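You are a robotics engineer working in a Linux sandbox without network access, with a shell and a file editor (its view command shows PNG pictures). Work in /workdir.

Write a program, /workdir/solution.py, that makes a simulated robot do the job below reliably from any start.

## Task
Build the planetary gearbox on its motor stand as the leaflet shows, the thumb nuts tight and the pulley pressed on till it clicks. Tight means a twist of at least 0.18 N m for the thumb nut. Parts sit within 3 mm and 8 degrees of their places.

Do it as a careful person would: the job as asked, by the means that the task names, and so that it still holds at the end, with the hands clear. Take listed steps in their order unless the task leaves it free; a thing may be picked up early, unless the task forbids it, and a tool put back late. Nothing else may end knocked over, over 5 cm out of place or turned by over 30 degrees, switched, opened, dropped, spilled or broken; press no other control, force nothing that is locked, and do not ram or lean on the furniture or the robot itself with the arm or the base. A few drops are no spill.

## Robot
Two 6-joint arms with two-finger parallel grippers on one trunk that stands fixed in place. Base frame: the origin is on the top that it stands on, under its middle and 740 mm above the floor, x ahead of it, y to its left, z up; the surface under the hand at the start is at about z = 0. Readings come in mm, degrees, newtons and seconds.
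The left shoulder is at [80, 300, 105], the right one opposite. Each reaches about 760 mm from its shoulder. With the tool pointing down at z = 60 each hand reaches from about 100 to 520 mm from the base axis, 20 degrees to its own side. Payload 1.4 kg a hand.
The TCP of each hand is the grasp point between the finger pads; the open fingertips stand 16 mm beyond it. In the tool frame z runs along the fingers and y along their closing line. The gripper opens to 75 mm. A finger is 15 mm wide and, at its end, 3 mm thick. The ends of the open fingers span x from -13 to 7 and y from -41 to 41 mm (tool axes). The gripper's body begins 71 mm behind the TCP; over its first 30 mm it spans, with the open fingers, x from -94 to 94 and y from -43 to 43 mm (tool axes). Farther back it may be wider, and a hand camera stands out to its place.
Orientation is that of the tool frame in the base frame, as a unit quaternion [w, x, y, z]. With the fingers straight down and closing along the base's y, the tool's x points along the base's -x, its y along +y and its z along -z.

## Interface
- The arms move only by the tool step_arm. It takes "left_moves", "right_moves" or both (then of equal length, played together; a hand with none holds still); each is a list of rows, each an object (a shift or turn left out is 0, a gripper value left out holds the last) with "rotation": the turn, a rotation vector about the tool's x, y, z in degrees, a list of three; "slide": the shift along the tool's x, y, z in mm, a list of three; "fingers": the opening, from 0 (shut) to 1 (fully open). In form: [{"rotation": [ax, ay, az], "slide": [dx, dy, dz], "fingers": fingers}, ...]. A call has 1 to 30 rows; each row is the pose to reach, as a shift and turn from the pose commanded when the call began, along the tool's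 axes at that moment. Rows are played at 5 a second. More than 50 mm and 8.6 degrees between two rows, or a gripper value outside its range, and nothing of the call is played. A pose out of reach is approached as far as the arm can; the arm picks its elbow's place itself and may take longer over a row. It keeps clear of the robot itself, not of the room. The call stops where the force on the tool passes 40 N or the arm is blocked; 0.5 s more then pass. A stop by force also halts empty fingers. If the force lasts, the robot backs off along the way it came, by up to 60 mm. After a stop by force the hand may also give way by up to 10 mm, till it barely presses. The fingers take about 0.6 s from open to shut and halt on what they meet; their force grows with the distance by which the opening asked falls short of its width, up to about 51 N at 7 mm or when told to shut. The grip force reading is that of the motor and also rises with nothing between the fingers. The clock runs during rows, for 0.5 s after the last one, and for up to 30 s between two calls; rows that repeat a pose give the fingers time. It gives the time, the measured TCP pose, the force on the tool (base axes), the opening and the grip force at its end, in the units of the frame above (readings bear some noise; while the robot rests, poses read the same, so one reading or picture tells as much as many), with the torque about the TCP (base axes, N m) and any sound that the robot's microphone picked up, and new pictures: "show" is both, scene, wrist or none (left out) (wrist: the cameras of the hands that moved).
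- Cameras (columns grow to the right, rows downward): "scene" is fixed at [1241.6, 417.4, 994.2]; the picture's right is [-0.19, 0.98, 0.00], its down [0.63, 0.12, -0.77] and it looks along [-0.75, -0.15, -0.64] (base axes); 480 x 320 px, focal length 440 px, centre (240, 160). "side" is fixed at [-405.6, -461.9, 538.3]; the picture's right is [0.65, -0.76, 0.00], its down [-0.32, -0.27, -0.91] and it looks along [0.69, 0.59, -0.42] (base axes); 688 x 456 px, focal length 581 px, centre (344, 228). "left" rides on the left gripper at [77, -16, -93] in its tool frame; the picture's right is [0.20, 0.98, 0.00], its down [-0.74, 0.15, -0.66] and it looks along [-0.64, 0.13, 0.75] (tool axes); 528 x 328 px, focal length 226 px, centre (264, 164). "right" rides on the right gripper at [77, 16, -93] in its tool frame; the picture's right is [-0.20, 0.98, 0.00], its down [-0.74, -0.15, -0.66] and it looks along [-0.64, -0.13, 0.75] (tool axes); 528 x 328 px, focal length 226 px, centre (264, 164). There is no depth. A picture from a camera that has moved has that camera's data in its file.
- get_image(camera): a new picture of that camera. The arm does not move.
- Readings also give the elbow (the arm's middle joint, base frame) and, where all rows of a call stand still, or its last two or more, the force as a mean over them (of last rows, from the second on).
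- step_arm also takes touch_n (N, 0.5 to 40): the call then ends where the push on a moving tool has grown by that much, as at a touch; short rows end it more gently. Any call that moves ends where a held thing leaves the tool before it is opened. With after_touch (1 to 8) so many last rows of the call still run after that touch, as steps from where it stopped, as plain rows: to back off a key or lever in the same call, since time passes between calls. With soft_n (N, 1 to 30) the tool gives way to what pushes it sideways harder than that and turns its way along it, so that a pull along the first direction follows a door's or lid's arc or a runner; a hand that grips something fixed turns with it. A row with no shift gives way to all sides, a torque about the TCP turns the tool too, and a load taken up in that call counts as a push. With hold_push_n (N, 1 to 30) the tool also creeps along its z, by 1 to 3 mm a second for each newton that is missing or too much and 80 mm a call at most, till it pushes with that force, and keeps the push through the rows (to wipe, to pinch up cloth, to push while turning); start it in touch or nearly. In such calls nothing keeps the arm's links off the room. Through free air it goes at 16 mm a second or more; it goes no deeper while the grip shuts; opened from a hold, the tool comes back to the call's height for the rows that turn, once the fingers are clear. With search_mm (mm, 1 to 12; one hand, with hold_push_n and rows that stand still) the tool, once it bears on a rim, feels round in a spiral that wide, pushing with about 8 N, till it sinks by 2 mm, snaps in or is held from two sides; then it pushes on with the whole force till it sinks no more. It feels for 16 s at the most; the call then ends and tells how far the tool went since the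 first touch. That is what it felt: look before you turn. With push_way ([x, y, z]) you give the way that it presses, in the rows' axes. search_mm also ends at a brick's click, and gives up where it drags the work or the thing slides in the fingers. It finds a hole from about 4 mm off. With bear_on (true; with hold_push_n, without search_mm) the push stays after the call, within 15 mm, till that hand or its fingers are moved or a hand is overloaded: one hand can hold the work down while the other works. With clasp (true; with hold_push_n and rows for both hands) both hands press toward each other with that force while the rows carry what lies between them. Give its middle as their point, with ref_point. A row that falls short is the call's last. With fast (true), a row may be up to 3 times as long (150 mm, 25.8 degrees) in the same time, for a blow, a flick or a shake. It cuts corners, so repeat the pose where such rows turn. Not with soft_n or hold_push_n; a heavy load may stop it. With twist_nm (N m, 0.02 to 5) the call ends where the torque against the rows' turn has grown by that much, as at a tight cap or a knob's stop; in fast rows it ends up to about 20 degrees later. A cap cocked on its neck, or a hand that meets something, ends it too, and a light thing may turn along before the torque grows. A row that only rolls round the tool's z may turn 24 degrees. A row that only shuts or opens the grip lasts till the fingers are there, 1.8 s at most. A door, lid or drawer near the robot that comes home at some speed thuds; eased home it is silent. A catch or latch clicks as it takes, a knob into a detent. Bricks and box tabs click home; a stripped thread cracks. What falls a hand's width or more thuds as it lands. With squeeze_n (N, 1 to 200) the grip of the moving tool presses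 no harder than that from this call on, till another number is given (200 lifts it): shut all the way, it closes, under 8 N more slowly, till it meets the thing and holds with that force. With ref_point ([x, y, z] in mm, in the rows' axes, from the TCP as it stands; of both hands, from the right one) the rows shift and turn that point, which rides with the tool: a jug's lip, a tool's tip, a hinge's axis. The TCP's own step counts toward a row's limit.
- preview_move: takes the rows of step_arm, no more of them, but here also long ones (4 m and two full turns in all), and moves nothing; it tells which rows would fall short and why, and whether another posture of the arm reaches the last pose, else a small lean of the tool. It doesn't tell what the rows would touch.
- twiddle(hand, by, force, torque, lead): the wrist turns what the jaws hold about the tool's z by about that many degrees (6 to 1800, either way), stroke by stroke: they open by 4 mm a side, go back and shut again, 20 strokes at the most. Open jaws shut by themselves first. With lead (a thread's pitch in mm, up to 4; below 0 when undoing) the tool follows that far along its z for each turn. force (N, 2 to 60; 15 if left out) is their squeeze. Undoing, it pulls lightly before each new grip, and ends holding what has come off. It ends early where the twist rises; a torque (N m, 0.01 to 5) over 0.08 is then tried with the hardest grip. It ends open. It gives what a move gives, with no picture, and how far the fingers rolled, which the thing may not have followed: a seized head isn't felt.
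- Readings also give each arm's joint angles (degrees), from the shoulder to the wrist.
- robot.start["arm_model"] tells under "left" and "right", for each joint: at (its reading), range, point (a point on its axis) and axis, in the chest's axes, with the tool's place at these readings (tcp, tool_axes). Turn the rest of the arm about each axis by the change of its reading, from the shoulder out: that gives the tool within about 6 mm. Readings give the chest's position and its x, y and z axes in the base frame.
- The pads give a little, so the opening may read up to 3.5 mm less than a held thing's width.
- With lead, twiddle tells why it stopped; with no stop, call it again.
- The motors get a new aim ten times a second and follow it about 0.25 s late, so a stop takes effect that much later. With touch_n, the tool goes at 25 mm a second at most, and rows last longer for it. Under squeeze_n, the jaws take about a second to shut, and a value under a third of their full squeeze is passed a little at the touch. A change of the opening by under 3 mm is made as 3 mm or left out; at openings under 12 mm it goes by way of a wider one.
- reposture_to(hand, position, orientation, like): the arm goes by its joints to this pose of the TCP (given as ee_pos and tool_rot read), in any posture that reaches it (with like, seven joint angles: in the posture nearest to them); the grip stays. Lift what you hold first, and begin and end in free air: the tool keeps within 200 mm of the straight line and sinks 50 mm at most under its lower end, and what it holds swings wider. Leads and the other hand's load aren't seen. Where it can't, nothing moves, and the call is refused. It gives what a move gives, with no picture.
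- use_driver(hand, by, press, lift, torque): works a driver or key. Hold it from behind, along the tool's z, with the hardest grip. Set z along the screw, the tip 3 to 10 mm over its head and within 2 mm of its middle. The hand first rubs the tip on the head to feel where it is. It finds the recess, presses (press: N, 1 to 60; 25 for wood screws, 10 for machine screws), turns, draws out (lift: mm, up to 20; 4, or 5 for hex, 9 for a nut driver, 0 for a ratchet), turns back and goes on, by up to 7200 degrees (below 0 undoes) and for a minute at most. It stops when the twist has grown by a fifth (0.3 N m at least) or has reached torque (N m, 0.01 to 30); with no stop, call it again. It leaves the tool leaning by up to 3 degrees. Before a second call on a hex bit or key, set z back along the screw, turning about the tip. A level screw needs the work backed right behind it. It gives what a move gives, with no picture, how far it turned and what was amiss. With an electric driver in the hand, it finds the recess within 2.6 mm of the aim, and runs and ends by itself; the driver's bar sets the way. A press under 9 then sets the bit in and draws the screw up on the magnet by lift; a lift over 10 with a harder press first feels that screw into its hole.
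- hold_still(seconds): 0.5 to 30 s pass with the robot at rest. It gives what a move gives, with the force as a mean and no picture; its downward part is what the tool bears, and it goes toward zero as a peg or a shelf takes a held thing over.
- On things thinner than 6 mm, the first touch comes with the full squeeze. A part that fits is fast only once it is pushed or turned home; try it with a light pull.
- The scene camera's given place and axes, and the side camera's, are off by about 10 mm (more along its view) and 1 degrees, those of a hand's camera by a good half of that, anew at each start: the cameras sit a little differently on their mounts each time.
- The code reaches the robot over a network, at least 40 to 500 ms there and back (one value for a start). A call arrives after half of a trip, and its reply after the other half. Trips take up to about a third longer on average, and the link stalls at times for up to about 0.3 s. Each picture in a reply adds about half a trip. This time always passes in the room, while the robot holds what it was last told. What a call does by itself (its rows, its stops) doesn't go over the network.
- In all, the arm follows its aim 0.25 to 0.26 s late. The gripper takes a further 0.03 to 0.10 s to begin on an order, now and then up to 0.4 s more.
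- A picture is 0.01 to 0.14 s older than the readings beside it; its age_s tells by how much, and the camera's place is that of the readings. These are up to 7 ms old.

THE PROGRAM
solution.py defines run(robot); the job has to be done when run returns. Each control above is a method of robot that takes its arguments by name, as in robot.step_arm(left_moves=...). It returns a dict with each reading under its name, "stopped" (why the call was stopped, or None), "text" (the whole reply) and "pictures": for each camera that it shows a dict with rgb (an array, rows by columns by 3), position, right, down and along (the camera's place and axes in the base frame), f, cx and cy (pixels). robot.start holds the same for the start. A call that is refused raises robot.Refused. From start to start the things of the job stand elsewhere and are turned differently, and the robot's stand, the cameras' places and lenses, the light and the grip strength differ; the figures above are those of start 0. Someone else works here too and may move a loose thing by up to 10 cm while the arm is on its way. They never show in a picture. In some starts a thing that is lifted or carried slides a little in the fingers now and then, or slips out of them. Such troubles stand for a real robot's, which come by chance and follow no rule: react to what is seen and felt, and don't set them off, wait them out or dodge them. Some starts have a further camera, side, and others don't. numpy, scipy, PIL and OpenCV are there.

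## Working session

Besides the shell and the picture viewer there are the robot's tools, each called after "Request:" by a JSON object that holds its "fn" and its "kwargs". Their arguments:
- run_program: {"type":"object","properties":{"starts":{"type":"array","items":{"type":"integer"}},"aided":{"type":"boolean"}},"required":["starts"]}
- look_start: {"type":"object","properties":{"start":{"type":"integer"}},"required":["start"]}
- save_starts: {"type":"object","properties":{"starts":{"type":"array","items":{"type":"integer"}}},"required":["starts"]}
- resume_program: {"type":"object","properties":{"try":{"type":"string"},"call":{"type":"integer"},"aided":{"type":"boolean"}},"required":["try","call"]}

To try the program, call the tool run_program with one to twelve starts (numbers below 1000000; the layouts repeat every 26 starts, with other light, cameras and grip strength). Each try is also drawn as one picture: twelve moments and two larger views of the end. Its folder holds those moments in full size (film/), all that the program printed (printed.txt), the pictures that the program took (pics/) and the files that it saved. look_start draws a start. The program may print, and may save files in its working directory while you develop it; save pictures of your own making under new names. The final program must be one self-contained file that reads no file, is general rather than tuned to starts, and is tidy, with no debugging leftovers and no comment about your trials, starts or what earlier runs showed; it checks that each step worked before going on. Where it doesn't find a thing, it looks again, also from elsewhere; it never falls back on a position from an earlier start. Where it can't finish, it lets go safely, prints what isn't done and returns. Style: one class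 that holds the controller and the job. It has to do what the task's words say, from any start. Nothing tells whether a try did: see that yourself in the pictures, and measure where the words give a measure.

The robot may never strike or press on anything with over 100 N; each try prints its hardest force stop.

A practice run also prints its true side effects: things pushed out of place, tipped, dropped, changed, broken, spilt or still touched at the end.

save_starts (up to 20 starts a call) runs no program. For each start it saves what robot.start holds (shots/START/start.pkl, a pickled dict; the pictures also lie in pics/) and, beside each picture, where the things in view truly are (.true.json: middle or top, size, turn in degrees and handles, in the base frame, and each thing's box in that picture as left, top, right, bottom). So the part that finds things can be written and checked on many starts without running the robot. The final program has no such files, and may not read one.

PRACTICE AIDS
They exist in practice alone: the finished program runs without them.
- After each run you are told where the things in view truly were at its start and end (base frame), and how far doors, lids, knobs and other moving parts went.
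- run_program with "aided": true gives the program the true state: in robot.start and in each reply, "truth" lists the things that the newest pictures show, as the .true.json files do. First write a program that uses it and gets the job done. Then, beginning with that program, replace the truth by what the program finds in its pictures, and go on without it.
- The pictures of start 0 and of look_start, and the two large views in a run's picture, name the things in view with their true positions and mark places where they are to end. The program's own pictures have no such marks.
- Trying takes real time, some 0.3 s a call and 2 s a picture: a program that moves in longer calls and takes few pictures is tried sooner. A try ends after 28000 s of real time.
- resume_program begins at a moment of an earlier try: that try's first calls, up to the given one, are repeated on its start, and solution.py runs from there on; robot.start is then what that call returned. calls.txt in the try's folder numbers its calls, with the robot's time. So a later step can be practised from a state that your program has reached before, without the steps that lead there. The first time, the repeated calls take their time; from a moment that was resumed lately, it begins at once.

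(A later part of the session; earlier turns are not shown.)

```bash
cd /workdir && cat src/g_move.py src/h_find.py
```

```text
    # -- the arms' commands

    @staticmethod
    def read_pose(reply, side):
        w, x, y, z = reply[side + '_tool_rot']
        return pose(np.r_[reply[side + '_ee_pos'], Rotation.from_quat([x, y, z, w]).as_rotvec()])

    def set_reading(self, arm, read, near):
        """Takes a new reading; the farther the arm has moved, the less its last small error tells."""
        before = self.tool(arm, arm.q)
        arm.read, arm.q = read, solve_joints(arm, read, near, arm.low - 12, arm.high + 5, rounds=4)[0]
        moved = gap(before, self.tool(arm, arm.q))
        kept = np.exp(-(length(moved[:3]) + 0.3) / 120 - length(moved[3:]) / 0.6)
        self.covariance[arm.span] *= kept
        self.covariance[:, arm.span] *= kept
        self.loosen(arm, *np.sqrt(1 - kept ** 2) * np.array([0.6, 0.6, 0.5, 0.22, 0.22, 0.22]))
        arm.T = pose(kept * gap(np.eye(4), arm.T))

    def note(self, reply):
        self.reply = reply
        for arm in self.arms:
            self.set_reading(arm, self.read_pose(reply, arm.side), np.array(reply[arm.side + '_joint angles'])[JOINTS])
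            arm.width = reply[arm.side + '_width']

    def aimed(self, arm):
        """The joint angles that the arm was last told."""
        return solve_joints(arm, arm.command, arm.q, arm.low - 12, arm.high + 5, rounds=8)[0]

    def play(self, arm, path, opening=None, **options):
        """Plays joint angles, one to a row, with one opening or one for each; tells whether they all ran."""
        poses = chain(arm, np.clip(path, arm.low + 0.4, arm.high - 0.4))[:, 5] @ arm.home
        poses, sources = within_row_limits(arm.command, poses, 3 if options.get('fast') else 1)
        self.active = arm
        for first in range(0, len(poses), 30):
            rows = [dict(slide=step[:3].tolist(), rotation=np.degrees(step[3:]).tolist())
                    for step in gap(arm.command, poses[first:first + 30])]
            if opening is not None:
                shares = np.clip(np.broadcast_to(opening, len(path)) / FULL_OPENING, 0, 1)
                rows = [dict(row, fingers=float(shares[i])) for row, i in zip(rows, sources[first:])]
            self.note(self.robot.step_arm(**{arm.side + '_moves': rows}, **options))
            self.heard += str(self.reply.get('heard') or '')
            arm.command = poses[first:first + 30][-1]
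            if self.reply['stopped'] or any('out of reach' in key for key in self.reply):
                arm.command = arm.read
                return False
        return True

    def fingers(self, arm, opening, **options):
        self.play(arm, self.aimed(arm)[None], opening, **options)

    def jiggle(self, arm, q):
        """Joint swings as large as the joints' friction, so directed that the fingertips stay put."""
        J = joint_twists(arm, self.links(arm, q), apply(self.tool(arm, q), TIP[None])[0])
        swings = np.array(list(itertools.product((1, -1), repeat=6))) * FRICTION
        return swings[length(swings @ J.T * (1, 1, 0.5, 50, 50, 30)).argmin()]

    def glide(self, arm, goal, speed=3., calm=12, shake=2.4, free=True, opening=None, strict=True):
        """Goes straight to a tool pose, at speed mm a row, jiggling the joints so that friction doesn't hold them.

        The jiggle fades over calm rows. In free air, what is left of the error is the command's own.
        """
        start = self.aimed(arm)
        T = self.tool(arm, start)
        step = gap(T, goal)
        count = int(np.clip(np.ceil(max(length(step[:3]), 120 * length(step[3:])) / speed), 1, 30 - calm))
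        goals = T @ pose(np.linspace(0, 1, count + 1)[1:, None] * step)
        path, miss = self.joints(arm, goals, start)
        if miss.max() > 2 and strict:
            raise RuntimeError('a short straight move is out of reach')
        if miss.max() > 2:
            path = self.joints(arm, goals, start, firmness=20.)[0]
        path = np.vstack([path, np.repeat(path[-1:], calm, 0)])
        swing = np.r_[0.5, np.ones(count - 1), np.linspace(1, 0.3, calm - 1), 0] * (-1) ** np.arange(len(path))
        if not self.play(arm, path + shake * swing[:, None] * self.jiggle(arm, start), opening):
            raise RuntimeError('the arm was stopped: %s' % self.reply['stopped'])
        if free and calm >= 8:
            left = gap(arm.command, arm.read)
            arm.command = arm.command @ pose(left * (0.4 if length(left[:3]) < 1.5 else min(0.8, 5 / length(left[:3]))))

    def pushing(self, arm, point):
        """What to add to the joints' commands to push a point straight down with 1 N, and how far the arm gives."""
        levers = joint_twists(arm, self.links(arm, arm.q), point)[2]
        return np.degrees(-levers / STIFFNESS), levers @ (levers / STIFFNESS)

    def raise_by(self, arm, height, speed=4.):
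        self.glide(arm, place(z=height) @ self.where(arm), speed, calm=1, strict=False)

    def get_clear(self, arm):
        """Raises the hand as far as it takes for it and its load to stand free."""
        lifts = np.arange(5, 90, 10)
        qs = self.joints(arm, place(z=lifts) @ self.where(arm), arm.q, firmness=20.)[0]
        self.raise_by(arm, lifts[(np.minimum(self.room(arm, qs, arm.width)[0], 12) - lifts / 100).argmax()])

    # -- room to move

    def arm_spheres(self, arm, q):
        """Spheres round the upper arm (4), the forearm (4), the wrist (2), the gripper and the camera."""
        links, p = self.links(arm, q), arm.pivots
        parts = [(1, np.linspace(p[1], p[2], 5)[1:]), (2, np.linspace(p[2], p[3], 5)[1:]), (3, p[4:5]), (4, p[5:])]
        hand = np.vstack([GRIPPER, [*arm.mount[:3, 3], 21]])
        centres = [apply(links[..., link, :, :], points) for link, points in parts]
        centres.append(apply(self.tool(arm, q), hand[:, :3]))
        return np.concatenate(centres, -2), np.r_[[42] * 10, hand[:, 3]]

    def other(self, arm):
        return self.arms[arm is self.arms[0]]

    def fixed_spheres(self, arm, berth=0., alone=False):
        """What of the robot stands still while this arm moves, with a berth round it; alone, as if it had made way."""
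        other = self.other(arm)
        own, far = (np.array([[*a.foot[:2, 3], z, r] for z, r in ((20, 42), (50, 42), (100, 52))]) for a in (arm, other))
        if alone:
            rest = np.array([[*other.foot[:2, 3], z, 70] for z in range(150, 400, 50)])
        else:
            tips = finger_spheres(round(other.width))[::6]
            rest = np.vstack([np.column_stack(self.arm_spheres(other, other.q)),
                              np.c_[apply(self.where(other), tips[:, :3]), tips[:, 3] + 5]])
        return np.vstack([own, MAST + (0, 0, 0, berth / 3), np.vstack([far, rest]) + (0, 0, 0, berth)])

    def leeway(self, arm, qs, opening, alone):
        """For each posture, how far the hand is from where the robot would stop it for nearing itself."""
        other = self.other(arm)
        centres, radii = hand_hull(arm, qs, opening)
        rods = arm_hull(arm, qs) + arm_hull(other, other.q)[:3 if alone else 4]
        rods += [(rod[:3], rod[3:6], rod[6]) for rod in MAST_HULL]
        return np.min([from_rod(centres, *rod) - radii for rod in rods], (0, 2))

    def room(self, arm, qs, opening, skip=None, alone=False):
        """For each posture, the arm's clearance (up to 25 mm) and how far it stands out over the mat's edge."""
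        centres, radii = self.arm_spheres(arm, qs)
        hand = finger_spheres(round(opening))
        if arm.load and arm.load is not skip:
            held = apply(arm.load.T, arm.load.shape.sparse)
            hand = np.vstack([hand, np.c_[held, np.full(len(held), 0.5)]])
        upper = centres[:, :4]
        centres = np.concatenate([centres[:, 5:], apply(self.tool(arm, qs), hand[:, :3])], 1)
        radii = np.r_[radii[5:], hand[:, 3]]
        clear = np.minimum(((centres[..., 2] - radii) * np.where(radii < 5, 2, 1)).min(1), 25)
        overhang = np.maximum((self.off_mat[cell_of(centres)] + radii).max(1), 0)
        fixed = self.fixed_spheres(arm, 24, alone)
        some = np.r_[:len(GRIPPER) + 6, len(GRIPPER) + 6:len(radii):5]
        apart = length(centres[:, some, None] - fixed[:, :3]) - fixed[:, 3] - radii[some, None]
        clear = np.minimum(clear, apart.min((1, 2)))
        apart = length(centres[:, some[5:], None] - upper[:, None]) - 32 - radii[some[5:], None]
        clear = np.minimum(clear, np.minimum(apart.min((1, 2)), self.leeway(arm, qs, opening, alone) - 5))
        for part in self.parts:
            if part is not skip and part.parent not in self.arms:
                local, shape = apply(inv(self.where(part)), centres), part.shape
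                near = length(local - np.clip(local, shape.low, shape.high)) - radii < clear[:, None]
                row, column = np.nonzero(near)
                distances = shape.tree.query(local[near], distance_upper_bound=70)[0] - radii[column]
                np.minimum.at(clear, row, distances)
        return clear, overhang

    def first_guess(self, arm, goals):
        wrist = apply(goals, np.array([[-44., 0, -200]]))[..., 0, :2] - arm.foot[:2, 3]
        heading = np.degrees(np.arctan2(wrist[..., 1], wrist[..., 0]))
        roll = wrap(np.degrees(np.arctan2(-goals[..., 0, 1], goals[..., 1, 1])) - heading, 360)
        q = np.zeros(heading.shape + (6,)) + (0, 20, 85, 65, 90, 0)
        q[..., 0], q[..., 5] = heading * np.sign(arm.axes[0, 2]), roll * np.sign(arm.axes[5, 2])
        return q

    def rate(self, arm, goals, lifts, opening, skip=None, least=0.3):
        """How awkward it is to go down to each tool pose from the lifts above it, and the joint angles on top."""
        costs, q = np.zeros(len(goals)), self.first_guess(arm, goals)
        stretch = length(goals[:, :2, 3] - arm.foot[:2, 3]) / 450
        costs[stretch > 1.7] = np.inf
        for lift in lifts:
            i = np.nonzero(np.isfinite(costs))[0]
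            if len(i):
                q[i], miss = self.joints(arm, place(z=lift) @ goals[i], q[i], margin=2.5)
                costs[i[miss > 0.5]] = np.inf
                i = i[miss <= 0.5]
            if len(i):
                clear, overhang = self.room(arm, q[i], opening, skip, alone=True)
                to_limit = np.minimum(q[i] - arm.low, arm.high - q[i])
                cost = (np.maximum(1 - to_limit / (10, 10, 25, 8, 25, 20), 0) ** 2).sum(1) * 3
                cost += np.maximum(7 - clear, 0) ** 2 / 4 + (overhang / 25) ** 2 + ((q[i, 4] - 90) / 40) ** 2
                costs[i] = np.where(clear < least, np.inf, np.maximum(costs[i], cost))
        return costs + stretch ** 4, q

    def drawn_in(self, arm, heading):
        return np.array([heading, -25., 112., 82., 90., 0.])

    def way_points(self, arm, q):
        """Postures above and beside this one, some drawn in towards the arm's foot."""
        T = self.tool(arm, q)
        x, y = unit(arm.foot[:2, 3] - T[:2, 3])
        shifts = [(0, 0, 20), (0, 0, 45), (0, 0, 80), (0, 0, 120), (0, 0, 165), (70, 0, 50), (70, 0, 150), (160, 0, 100),
                  (-50, 0, 60), (90, 0, 8), (20, 70, 12), (20, -70, 12)] @ np.array([[x, y, 0], [-y, x, 0], [0, 0, 1]])
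        above = self.joints(arm, place(*shifts.T) @ T, q, margin=3, firmness=25., rounds=12)[0]
        return np.vstack([above, self.drawn_in(arm, q[0]), (q[0], 0, 75, 72, 90, 0)])

    def steps_between(self, arm, a, b, shift, turn):
        """Joint angles from a (left out) to b, at most so many mm and degrees apart."""
        poses = chain(arm, np.linspace(a, b, 9))[:, 5] @ arm.home
        steps = gap(poses[:-1], poses[1:])
        count = 8 * max(length(steps[:, :3]).max() / shift, np.degrees(length(steps[:, 3:])).max() / turn)
        return np.linspace(a, b, int(np.ceil(max(count, np.abs(a - b).max() / turn / 1.5, 1))) + 1)[1:]

    def route(self, arm, start, goal, opening):
        """The corners of a short way in joint space that keeps clear of everything."""
        points = np.vstack([start, goal, self.way_points(arm, start), self.way_points(arm, goal)])
        tips = apply(self.tool(arm, points), TIP[None])[:, 0]
        costs = length(tips[:, None] - tips) / 3 + length(points[:, None] - points) + 10
        tight = self.room(arm, points[:2], opening)[0]
        checked = np.zeros(costs.shape, bool)
        for _ in range(250):
            before = dijkstra(costs, indices=0, return_predecessors=True)[1]
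            if before[1] < 0:
                break
            corners = [1]
            while corners[0]:
                corners.insert(0, before[corners[0]])
            legs = [(a, b) for a, b in zip(corners, corners[1:]) if not checked[a, b]]
            if not legs:
                return points[corners]
            for a, b in legs:
                qs = self.steps_between(arm, points[a], points[b], 10, 4)
                clear, overhang = self.room(arm, qs, opening)
                from_ends = length(apply(self.tool(arm, qs), TIP[None]) - tips[:2])
                wanted = np.minimum((tight + 0.15 * from_ends).min(1) - 1, 16)
                lack = np.maximum(wanted - clear, 0)
                extra = 15 * lack.max() + 2 * lack.sum() + overhang.max() + 0.05 * overhang.sum()
                blocked = (clear < min(tight.min() - 1, 2)).any()
                costs[a, b] = costs[b, a] = 0 if blocked else costs[a, b] + extra
                checked[a, b] = checked[b, a] = True
        raise RuntimeError('no clear way was found for the %s arm' % arm.side)

    def travel(self, arm, goal, opening=None):
        """Goes to joint angles by a clear way, easing round its corners."""
        if opening is not None and abs(opening - arm.width) > 3:
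            corners = self.route(arm, self.aimed(arm), goal, max(opening, arm.width))
        else:
            corners = self.route(arm, self.aimed(arm), goal, arm.width)
        path = []
        for a, b in zip(corners, corners[1:]):
            leg = self.steps_between(arm, a, b, 40, 7.8)
            path += [(2 * a + leg[0]) / 3, *(leg[:-1] + (leg[0] - a) / 3), (2 * b + np.vstack([a, leg])[-2]) / 3, b]
        if not self.play(arm, np.array(path + [goal]), opening):
            raise RuntimeError('the arm was stopped: %s' % self.reply['stopped'])

    def go(self, arm, goal, near=None, opening=None, **options):
        """Goes to a tool pose and settles there."""
        step = gap(self.where(arm), goal)
        if length(step[:3]) > 25 or length(step[3:]) > 0.15:
            q, miss = self.joints(arm, goal, self.first_guess(arm, goal) if near is None else near)
            if miss > 2:
                raise RuntimeError('a place is out of reach')
            self.make_way(arm, q)
            self.travel(arm, q, opening)
        self.glide(arm, goal, opening=opening, **options)

    def make_way(self, arm, goal):
        """Draws the other arm in and turns it away, unless it is well clear of this one's goal."""
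        other = self.other(arm)
        qs = np.array([other.q] + [self.drawn_in(other, heading) for heading in np.arange(-135, 136, 15)])
        centres, radii = self.arm_spheres(other, qs)
        needed, sizes = self.arm_spheres(arm, np.linspace(arm.q, goal, 5))
        apart = (length(centres[:, None, :, None] - needed[:, None]) - radii[:, None] - sizes).min((1, 2, 3))
        clear, overhang = self.room(other, qs, other.width)
        costs = overhang + 10 * np.maximum(20 - clear, 0) + np.maximum(110 - apart, 0) + 0.1 * np.abs(qs - other.q).max(1)
        costs[0] += 50 * (np.abs(other.q - self.drawn_in(other, other.q[0])).max() > 8) - 10
        if costs.argmin():
            self.travel(other, qs[costs.argmin()])
    # -- finding the parts

    def wake(self):
        """Lifts both hands, finds how each camera sits on its hand and takes a first look."""
        for arm in self.arms:
            first = make_view(self.robot.start['pictures'][arm.side])
            shots, q, first.read, first.q = [(first, arm.width)], arm.q, arm.read, arm.q
            lifted = self.joints(arm, place(x=-10, z=50) @ self.where(arm), q, margin=3, firmness=25.)[0]
            for goal, opening in (lifted, 42), (self.drawn_in(arm, q[0]), 14):
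                self.play(arm, np.vstack([self.steps_between(arm, self.aimed(arm), goal, 20, 5), [goal] * 4]), opening)
                shots.append((self.picture(arm), arm.width))
            arm.mount = find_mount(shots, arm.told)
            arm.shots = shots
        for arm in self.arms:
            for view, arm.width in arm.shots:
                self.set_reading(arm, view.read, view.q)
                self.look(arm, view)
            arm.sight = view
            del arm.shots

    def lookouts(self, arm):
        """Postures from which the camera overlooks the mat, near the arm's foot and farther out."""
        postures = [self.drawn_in(arm, 0)[1:4], (5, 88, 76), (32, 60, 62), (55, 35, 52)]
        return np.array([[heading, *posture, 90, 0] for heading in np.arange(-140, 141, 20) for posture in postures], float)

    def look_elsewhere(self, wanted_scale, near=None):
        """Looks from where most of the mat shows more sharply than so far; False where nothing is left."""
        cells, searched = GRID[::3, ::3].reshape(-1, 3), self.searched[::3, ::3].ravel()
        reach = np.min([length(cells - arm.foot[:3, 3]) for arm in self.arms], 0)
        worth = np.where(self.sharpness > 0.2, self.off_mat < 0, 0.3)[::3, ::3].ravel() * np.clip((800 - reach) / 200, 0, 1)
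        if near is not None:
            worth = worth * (1 + 8 * np.exp(-(length(cells - near) / 150) ** 2))
        options = []
        for arm in self.arms:
            qs = self.lookouts(arm)
            qs = qs[[(arm.side, *q) not in self.spent for q in qs]]
            clear, overhang = self.room(arm, np.vstack([qs, arm.q]), arm.width if arm.load else 14)
            qs = qs[(clear[:-1] > 15) & (overhang[:-1] < max(15, overhang[-1] - 15))]
            seen = apply(inv(self.tool(arm, qs) @ arm.mount), cells)
            scale = np.minimum(arm.sight.focal / length(seen), wanted_scale) * in_sight(arm.sight, seen)[0]
            gains = (np.maximum(scale ** 3 - searched ** 3, 0) * worth).sum(1) / wanted_scale ** 3
            options += [(gain / (1 + np.abs(q - arm.q).max() / 150), arm, q) for gain, q in zip(gains, qs)]
        gain, arm, q = max(options, key=lambda option: option[0], default=(0, None, None))
        if gain < 3:
            return False
        self.spent.add((arm.side, *q))
        self.make_way(arm, q)
        self.travel(arm, q, None if arm.load else 14)
        self.look(arm)
        return True

    def look_for(self, name, found, near=None):
        """Looks round, first near a spot and then ever more closely, till found() holds."""
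        for again, scale in enumerate((0.6, 0.6, 0.8)):
            if not found() and (again or near is not None):
                self.searched[:], self.spent = 0, set()
            while not found() and self.look_elsewhere(scale, near):
                pass
        if not found():
            raise RuntimeError('no %s was found' % name)

    def survey(self):
        for _ in range(24):
            complete = all(len(self.loose(kind)) >= shape.count for kind, shape in self.shapes.items())
            if (complete and len(self.spent) >= 6) or not self.look_elsewhere(0.6):
                break
        self.look_for('motor stand', lambda: self.stand)
        self.built = [self.stand]
```

```bash
cd /workdir && cat src/i_hand.py
```

```text
    # -- taking a part

    def weigh_seat(self, seat):
        """Notes for each arm and grip how much more awkward than the best it is to seat the part held so or alike."""
        costs = {}
        for arm, hold in itertools.product(self.arms, self.holds[seat.kind]):
            goals = self.where(seat.parent) @ seat.T @ hold.T
            least = np.full(len(goals), np.inf)
            np.minimum.at(least, hold.alike, self.rate(arm, goals, seat.lifts, hold.width + 3)[0])
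            costs[arm.side, hold.width] = least[hold.alike] + (hold.tilt / 12) ** 2 + hold.cost
        best = min(costs, key=lambda key: costs[key].min())
        if not np.isfinite(costs[best].min()):
            raise RuntimeError('the seat of the %s is out of reach' % seat.kind)
        seat.costs = {key: cost - costs[best].min() for key, cost in costs.items()}
        seat.builder = self.arms[best[0] == 'right']

    def plan_grip(self, part, seat, arms, at=None):
        """The best arm and grip for a part; direct tells whether it can be seated without being set down."""
        plans = []
        for arm, hold in itertools.product(arms, self.holds[part.kind]):
            goals = (self.where(part) if at is None else at) @ hold.T
            costs, qs = self.rate(arm, goals, (0, hold.depth + 20), hold.opening, part)
            onward = seat.costs[arm.side, hold.width]
            costs += np.minimum(onward, seat.detour) + hold.cost + (hold.tilt / 30) ** 2
            costs += np.abs(qs - arm.q).max(1) / 100
            for failed in seat.failed_grips:
                costs += 6 * np.exp(-length(gap(failed, goals) / (30, 30, 10, 0.5, 0.5, 0.5)) ** 2)
            i = costs.argmin()
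            plans.append(Record(cost=costs[i], arm=arm, part=part, hold=hold, T=hold.T[i], q=qs[i],
                                direct=onward[i] <= seat.detour))
        return min(plans, key=lambda plan: plan.cost)

    def confirm(self, arm, part, seat):
        """Measures the part that the hand is about to take; one that is gone is looked for round its last place."""
        spot = self.where(part)[:3, 3]
        if part not in self.look(arm):
            seat.near = spot
            if part in self.loose() and part.misses:
                self.forget(part)
            part.misses += 1
            raise RuntimeError('the %s is not where it was seen' % part.kind)

    def approach(self, plan, seat):
        """Brings the open hand just over the part, looking on the way; gives the plan as it then stands."""
        arm, part = plan.arm, plan.part
        for _ in range(4):
            if not np.isfinite(plan.cost):
                raise RuntimeError('the %s is out of reach' % part.kind)
            before = self.where(part)
            self.go(arm, place(z=plan.hold.depth + 20) @ before @ plan.T, plan.q, plan.hold.opening, calm=2, speed=5)
            self.confirm(arm, part, seat)
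            moved = gap(before, self.where(part))
            cost = self.rate(arm, self.where(part) @ plan.T[None], (0, plan.hold.depth), plan.hold.opening, part)[0]
            if length(moved[:3]) < 8 and length(moved[3:]) < 0.1 and np.isfinite(cost):
                break
            plan = self.plan_grip(part, seat, [arm])
        else:
            raise RuntimeError('the %s does not keep its place' % part.kind)
        for calm in 8, 12, 16, 20:
            self.go(arm, place(z=plan.hold.depth + 5) @ self.where(part) @ plan.T, plan.q, plan.hold.opening, calm=calm)
            self.confirm(arm, part, seat)
            miss = gap(place(z=plan.hold.depth + 5) @ self.where(part) @ plan.T, self.where(arm))
            if calm > 8: self.trace('settle', miss)
            if length(miss[:3] * (1, 1, 0.6)) < 2 + calm / 8 and length(miss[3:]) < 0.05:
                return plan
        raise RuntimeError('the hand does not settle over the %s' % part.kind)

    def shut_on(self, plan):
        """Goes down round the part and shuts the fingers on it."""
        arm, part = plan.arm, plan.part
        goal = self.where(part) @ plan.T
        for allowed in 1.5, 2, 2.5:
            self.glide(arm, goal, calm=10)
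            if allowed > 1.5: self.trace('down', gap(goal, self.where(arm)))
            if self.where(arm)[2, 3] - goal[2, 3] < allowed:
                break
        else:
            raise RuntimeError('the fingers did not get down round the %s' % part.kind)
        self.fingers(arm, 0)
        if not -4.5 < arm.width - plan.hold.width < 2:
            raise RuntimeError('the fingers did not take the %s as planned' % part.kind)

    def grasp(self, plan):
        """Grips the part, measures how it lies in the fingers and lifts it."""
        arm, part = plan.arm, plan.part
        self.shut_on(plan)
        self.loosen(part, 1, 1, 0.1, 0.3, 0.3, 3)
        self.anchor(part, arm)
        arm.load, arm.grip_width = part, arm.width
        self.look(arm)
        slides = adjoint(inv(part.T) @ place(*PINCH))
        part.slack = slides @ np.diag(spread(2, 0.3, 2, 1, 4, 1)) @ slides.T
        self.raise_by(arm, plan.hold.depth + 18, speed=5)

    @staticmethod
    def slipped(arm):
        return arm.load and arm.width < arm.grip_width - 5

    def watch(self, arm):
        """Measures the held part and what lies beyond it."""
        if self.slipped(arm):
            raise RuntimeError('the %s slipped out of the fingers' % arm.load.kind)
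        return self.look(arm)

    def let_go(self, arm, parent):
        """Eases off, opens the fingers and draws them up clear of the part."""
        part = arm.load
        depth = part.shape.height - (inv(part.T) @ place(*TIP))[2, 3]
        self.play(arm, np.array([arm.q] * 2))
        opening = next((arm.width + more for more in (14, 11, 8)
                        if self.room(arm, arm.q[None], arm.width + more, part)[0] > 1.5), arm.width + 5.5)
        self.anchor(part, parent)
        arm.load, part.slack = None, IN_SEAT if parent else ON_MAT
        self.fingers(arm, opening)
        self.raise_by(arm, depth + 14, speed=3)

    def free_spots(self, part):
        """Places on the mat with room round them for the part and the fingers."""
        cells = GRID[::3, ::3].reshape(-1, 3)
        room = -self.off_mat[cell_of(cells)] - part.shape.radius
        for other in self.loose():
            room = np.minimum(room, length(cells - other.T[:3, 3]) - other.shape.radius - part.shape.radius)
        for spot, radius in [(arm.foot[:3, 3], 130) for arm in self.arms] + [(np.zeros(3), 80)]:
            room = np.minimum(room, length(cells - spot) - radius - part.shape.radius)
        usable = (room > 12) & self.mat[cell_of(cells)] & (self.sharpness[cell_of(cells)] > 0.4)
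        return cells[usable], room[usable]

    def set_aside(self, arm, seat):
        """Puts the held part down where it can be taken anew with a better grip, or by the other arm."""
        part, builder = arm.load, seat.builder
        spots, room = self.free_spots(part)
        costs = sum(((length(spots - a.foot[:3, 3]) - 280) / 100) ** 2 for a in (arm, builder, builder))
        costs += (np.maximum(45 - room, 0) / 10) ** 2
        options = []
        for i in costs.argsort()[:60]:
            places = place(*spots[i], np.arange(0, 360, 15))
            rates, qs = self.rate(arm, places @ inv(part.T), (0, 30), arm.width + 10, part)
            if np.isfinite(rates.min()):
                at = places[rates.argmin()]
                again = self.plan_grip(part, seat, [builder], at)
                options.append((rates.min() + again.cost + 5 * (not again.direct), at, qs[rates.argmin()]))
            if len(options) > 5:
                break
        if not options:
            raise RuntimeError('there is no room to put the %s down' % part.kind)
        _, at, q = min(options, key=lambda option: option[0])
        self.go(arm, place(z=30) @ at @ inv(part.T), q, calm=6)
        self.watch(arm)
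        self.glide(arm, place(z=-2) @ at @ inv(part.T), calm=8, free=False)
        self.let_go(arm, None)
        self.lay_flat(part)
        self.look(arm)

    def lay_flat(self, part):
        part.T = place(*part.T[:2, 3], yaw=yaw_of(part.T))
        self.reset(part, spread(8, 8, 0.05, 0.05, 0.05, 4))

    def fetch(self, seat):
        """Takes a part for the seat into a hand that can seat it; gives that arm."""
        self.weigh_seat(seat)
        while True:
            if seat.part not in self.parts:
                self.look_for(seat.kind, lambda: self.loose(seat.kind), seat.near)
            parts = [seat.part] if seat.part in self.parts else self.loose(seat.kind)
            plan = min((self.plan_grip(part, seat, self.arms) for part in parts), key=lambda p: p.cost)
            seat.failed_grips.append(self.where(plan.part) @ plan.T)
            plan = self.approach(plan, seat)
            self.grasp(plan)
            seat.failed_grips.pop()
            seat.part = plan.part
            if plan.direct:
                return plan.arm
            self.set_aside(plan.arm, seat)
            seat.detour *= 2
            if seat.detour > 200:
                raise RuntimeError('no grip lets the %s be seated' % seat.kind)

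    # -- seating a part

    def misfit(self, part, seat):
        """How far a part is from its seat, in the seat's axes."""
        return gap(self.where(seat.parent) @ seat.T, self.where(part))

    def over(self, arm, seat, lift):
        """The tool pose that holds the part so high over its seat."""
        return self.where(seat.parent) @ seat.T @ place(z=lift) @ inv(arm.load.T)

    def bring(self, arm, seat):
        """Carries the held part over its seat, turned in the handiest of the ways that fit."""
        part = arm.load
        turned = seat.T @ place(yaw=np.arange(0, 360, part.shape.period or 15))
        costs, qs = self.rate(arm, self.where(seat.parent) @ turned @ inv(part.T), seat.lifts,
                              arm.width + 3, part, least=-3)
        best = (costs + np.abs(qs - arm.q).max(1) / 200).argmin()
        if not np.isfinite(costs[best]):
            raise RuntimeError('the %s cannot be seated as it is held' % part.kind)
        seat.T = turned[best]
        self.go(arm, self.over(arm, seat, seat.entry + HOVER), qs[best], calm=3)
        if not any(seen in self.built for seen in self.watch(arm)):
            self.stand.misses = 1
            self.look_for('motor stand', lambda: not self.stand.misses, self.stand.T[:3, 3])
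            raise RuntimeError('the motor stand was not where it had been seen')

    def line_up(self, arm, seat):
        for attempt in range(5):
            self.glide(arm, self.over(arm, seat, seat.entry + 3), calm=14)
            seen, miss = self.watch(arm), self.misfit(arm.load, seat)
            self.trace('line up', miss)
            if arm.load in seen and length(miss[:2]) < 0.5 + 0.25 * attempt and length(miss[3:]) < 0.015 + 0.005 * attempt:
                return

    def wriggle(self, arm, seat, centre, radius, twist):
        """Lets the part bear lightly on what it caught on while it spirals out and turns to and fro."""
        phase = np.linspace(0, 1, 30)
        fade = np.minimum(1, 5 * (1 - phase))
        x, y = (centre + polar(radius * np.minimum(0.2 + phase, fade), 1190 * phase + self.random.uniform(0, 360))).T
        turns = twist * np.minimum(4 * phase, fade) * np.sin(4 * np.pi * phase)
        height = self.misfit(arm.load, seat)[2] - 0.5
        path = self.joints(arm, self.where(seat.parent) @ seat.T @ place(x, y, height, turns) @ inv(arm.load.T), arm.q)[0]
        push, give = self.pushing(arm, self.where(arm.load)[:3, 3])
        path += np.outer(4 * np.minimum(1, 8 * phase), push / give)
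        self.play(arm, path + np.outer(1.8 * fade * (-1) ** np.arange(30), self.jiggle(arm, arm.q)))

    def work_loose(self, arm, seat, wanted):
        """Wriggles the caught part, ever wider and centred anew, till it drops; tells whether it did."""
        caught, centre = self.misfit(arm.load, seat)[2], np.zeros(2)
        for radius, twist in (2.2, 3), (2.2, 6), (3.2, 9):
            self.wriggle(arm, seat, centre, radius, twist * min(1, 20 / arm.load.shape.radius))
            miss = self.misfit(arm.load, seat)
            self.trace('wriggle', miss)
            if miss[2] < max(caught - 2.5, wanted):
                return True
            centre -= 0.6 * miss[:2]
        return False

    def sink(self, arm, seat):
        """Lowers the lined-up part in short stages, working it past what it catches on."""
        lowest = seat.release - 3
        self.loosen(self.stand, 0.3, 0.3, 0, 0, 0, 0.3)
        for _ in range(20):
            lift = max(min(self.misfit(arm.load, seat)[2] - 8, seat.entry - 5), lowest)
            wanted = max(lift + 3.5, seat.release + 1.8)
            self.glide(arm, self.over(arm, seat, lift), speed=1.5, calm=6, free=False)
            self.trace('sink %.1f' % lift, self.misfit(arm.load, seat))
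            caught = self.misfit(arm.load, seat)[2] > wanted
            if caught and not self.work_loose(arm, seat, wanted):
                return
            if lift == lowest and self.misfit(arm.load, seat)[2] < wanted:
                return

    def press(self, arm, goal):
        """Pushes ever harder straight down towards a tool pose, and eases off; tells whether something clicked."""
        self.heard, clicked = '', False
        q = self.joints(arm, goal, arm.q)[0]
        self.play(arm, np.linspace(self.aimed(arm), q, int(length(gap(arm.command, goal)[:3]) / 4) + 2)[1:])
        for forces in (5, 10, 15, 19), (23, 27), (31, 34), (37, 37), (40, 40):
            ran = self.play(arm, q + np.outer(forces, self.pushing(arm, (self.where(arm) @ place(*PINCH))[:3, 3])[0]))
            self.trace('press %s %s' % (self.reply[arm.side + '_ft_force'], arm.read[:3, 3].round(1)))
            clicked = 'click' in self.heard or 'snap' in self.heard
            if clicked or not ran or self.reply[arm.side + '_ft_force'][2] > 35:
                break
        self.play(arm, np.array([(self.aimed(arm) + arm.q) / 2, arm.q]))
        return clicked

    def insert(self, arm, seat):
        """Puts the held part into its seat and lets go of it."""
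        part = arm.load
        self.bring(arm, seat)
        for _ in range(3):
            self.line_up(arm, seat)
            self.sink(arm, seat)
            if seat.kind == 'pulley' and self.misfit(part, seat)[2] < seat.release + SEATED:
                seat.clicked = self.press(arm, self.over(arm, seat, 0))
            self.watch(arm)
            self.trace('seen', self.misfit(part, seat))
            if self.misfit(part, seat)[2] < seat.release + SEATED or seat.clicked:
                break
        else:
            raise RuntimeError('the %s does not go into its seat' % part.kind)
        seat.placed = True
        self.let_go(arm, seat.parent)
        if seat.kind == 'bearing':
            part.T = seat.T @ place(z=12)
            self.reset(part, spread(0.4, 0.4, 5, 0.7, 0.7, 0.01))
        self.loosen(part, 0.3, 0.3, 0.7, 0.7, 0.7, 2)
        self.look(arm)
        self.trace('free', self.misfit(part, seat))

    def push_home(self, seat):
        """Presses a part on the output shaft down with a fingertip on either side of the shaft."""
        part, opening = seat.part, 22.
        self.anchor(part, seat.parent, yaw_of(seat.T) - yaw_of(part.T))
        grips = np.array([place(z=part.shape.height, yaw=turn) @ leant(tilt) @ place(-np.clip(tilt, -5, 5), 0, -TIP[2])
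                          for turn in range(0, 360, 15) for tilt in TILTS])
        options = []
        for arm in self.arms:
            costs, qs = self.rate(arm, self.where(part) @ grips, (2, 20), opening, part)
            costs += (tilt_of(grips @ DOWN) / 12) ** 2 + np.abs(qs - arm.q).max(1) / 100
            options.append((costs.min(), arm, grips[costs.argmin()], qs[costs.argmin()]))
        cost, arm, grip, q = min(options, key=lambda option: option[0])
        if not np.isfinite(cost):
            raise RuntimeError('the %s cannot be pressed home' % part.kind)
        for lift in 20, 4:
            self.go(arm, place(z=lift) @ self.where(part) @ grip, q, opening)
            self.look(arm)
        seat.clicked = self.press(arm, self.where(seat.parent) @ seat.T @ grip)
        height = gap(self.where(seat.parent) @ seat.T @ grip, self.where(arm))[2]
        self.raise_by(arm, 26)
        part.T = seat.T @ place(z=max(-height, 0))
        self.reset(part, spread(0.4, 0.4, 2, 0.7, 0.7, 0.01))
        self.look(arm)
        self.trace('pushed', self.misfit(part, seat))
```

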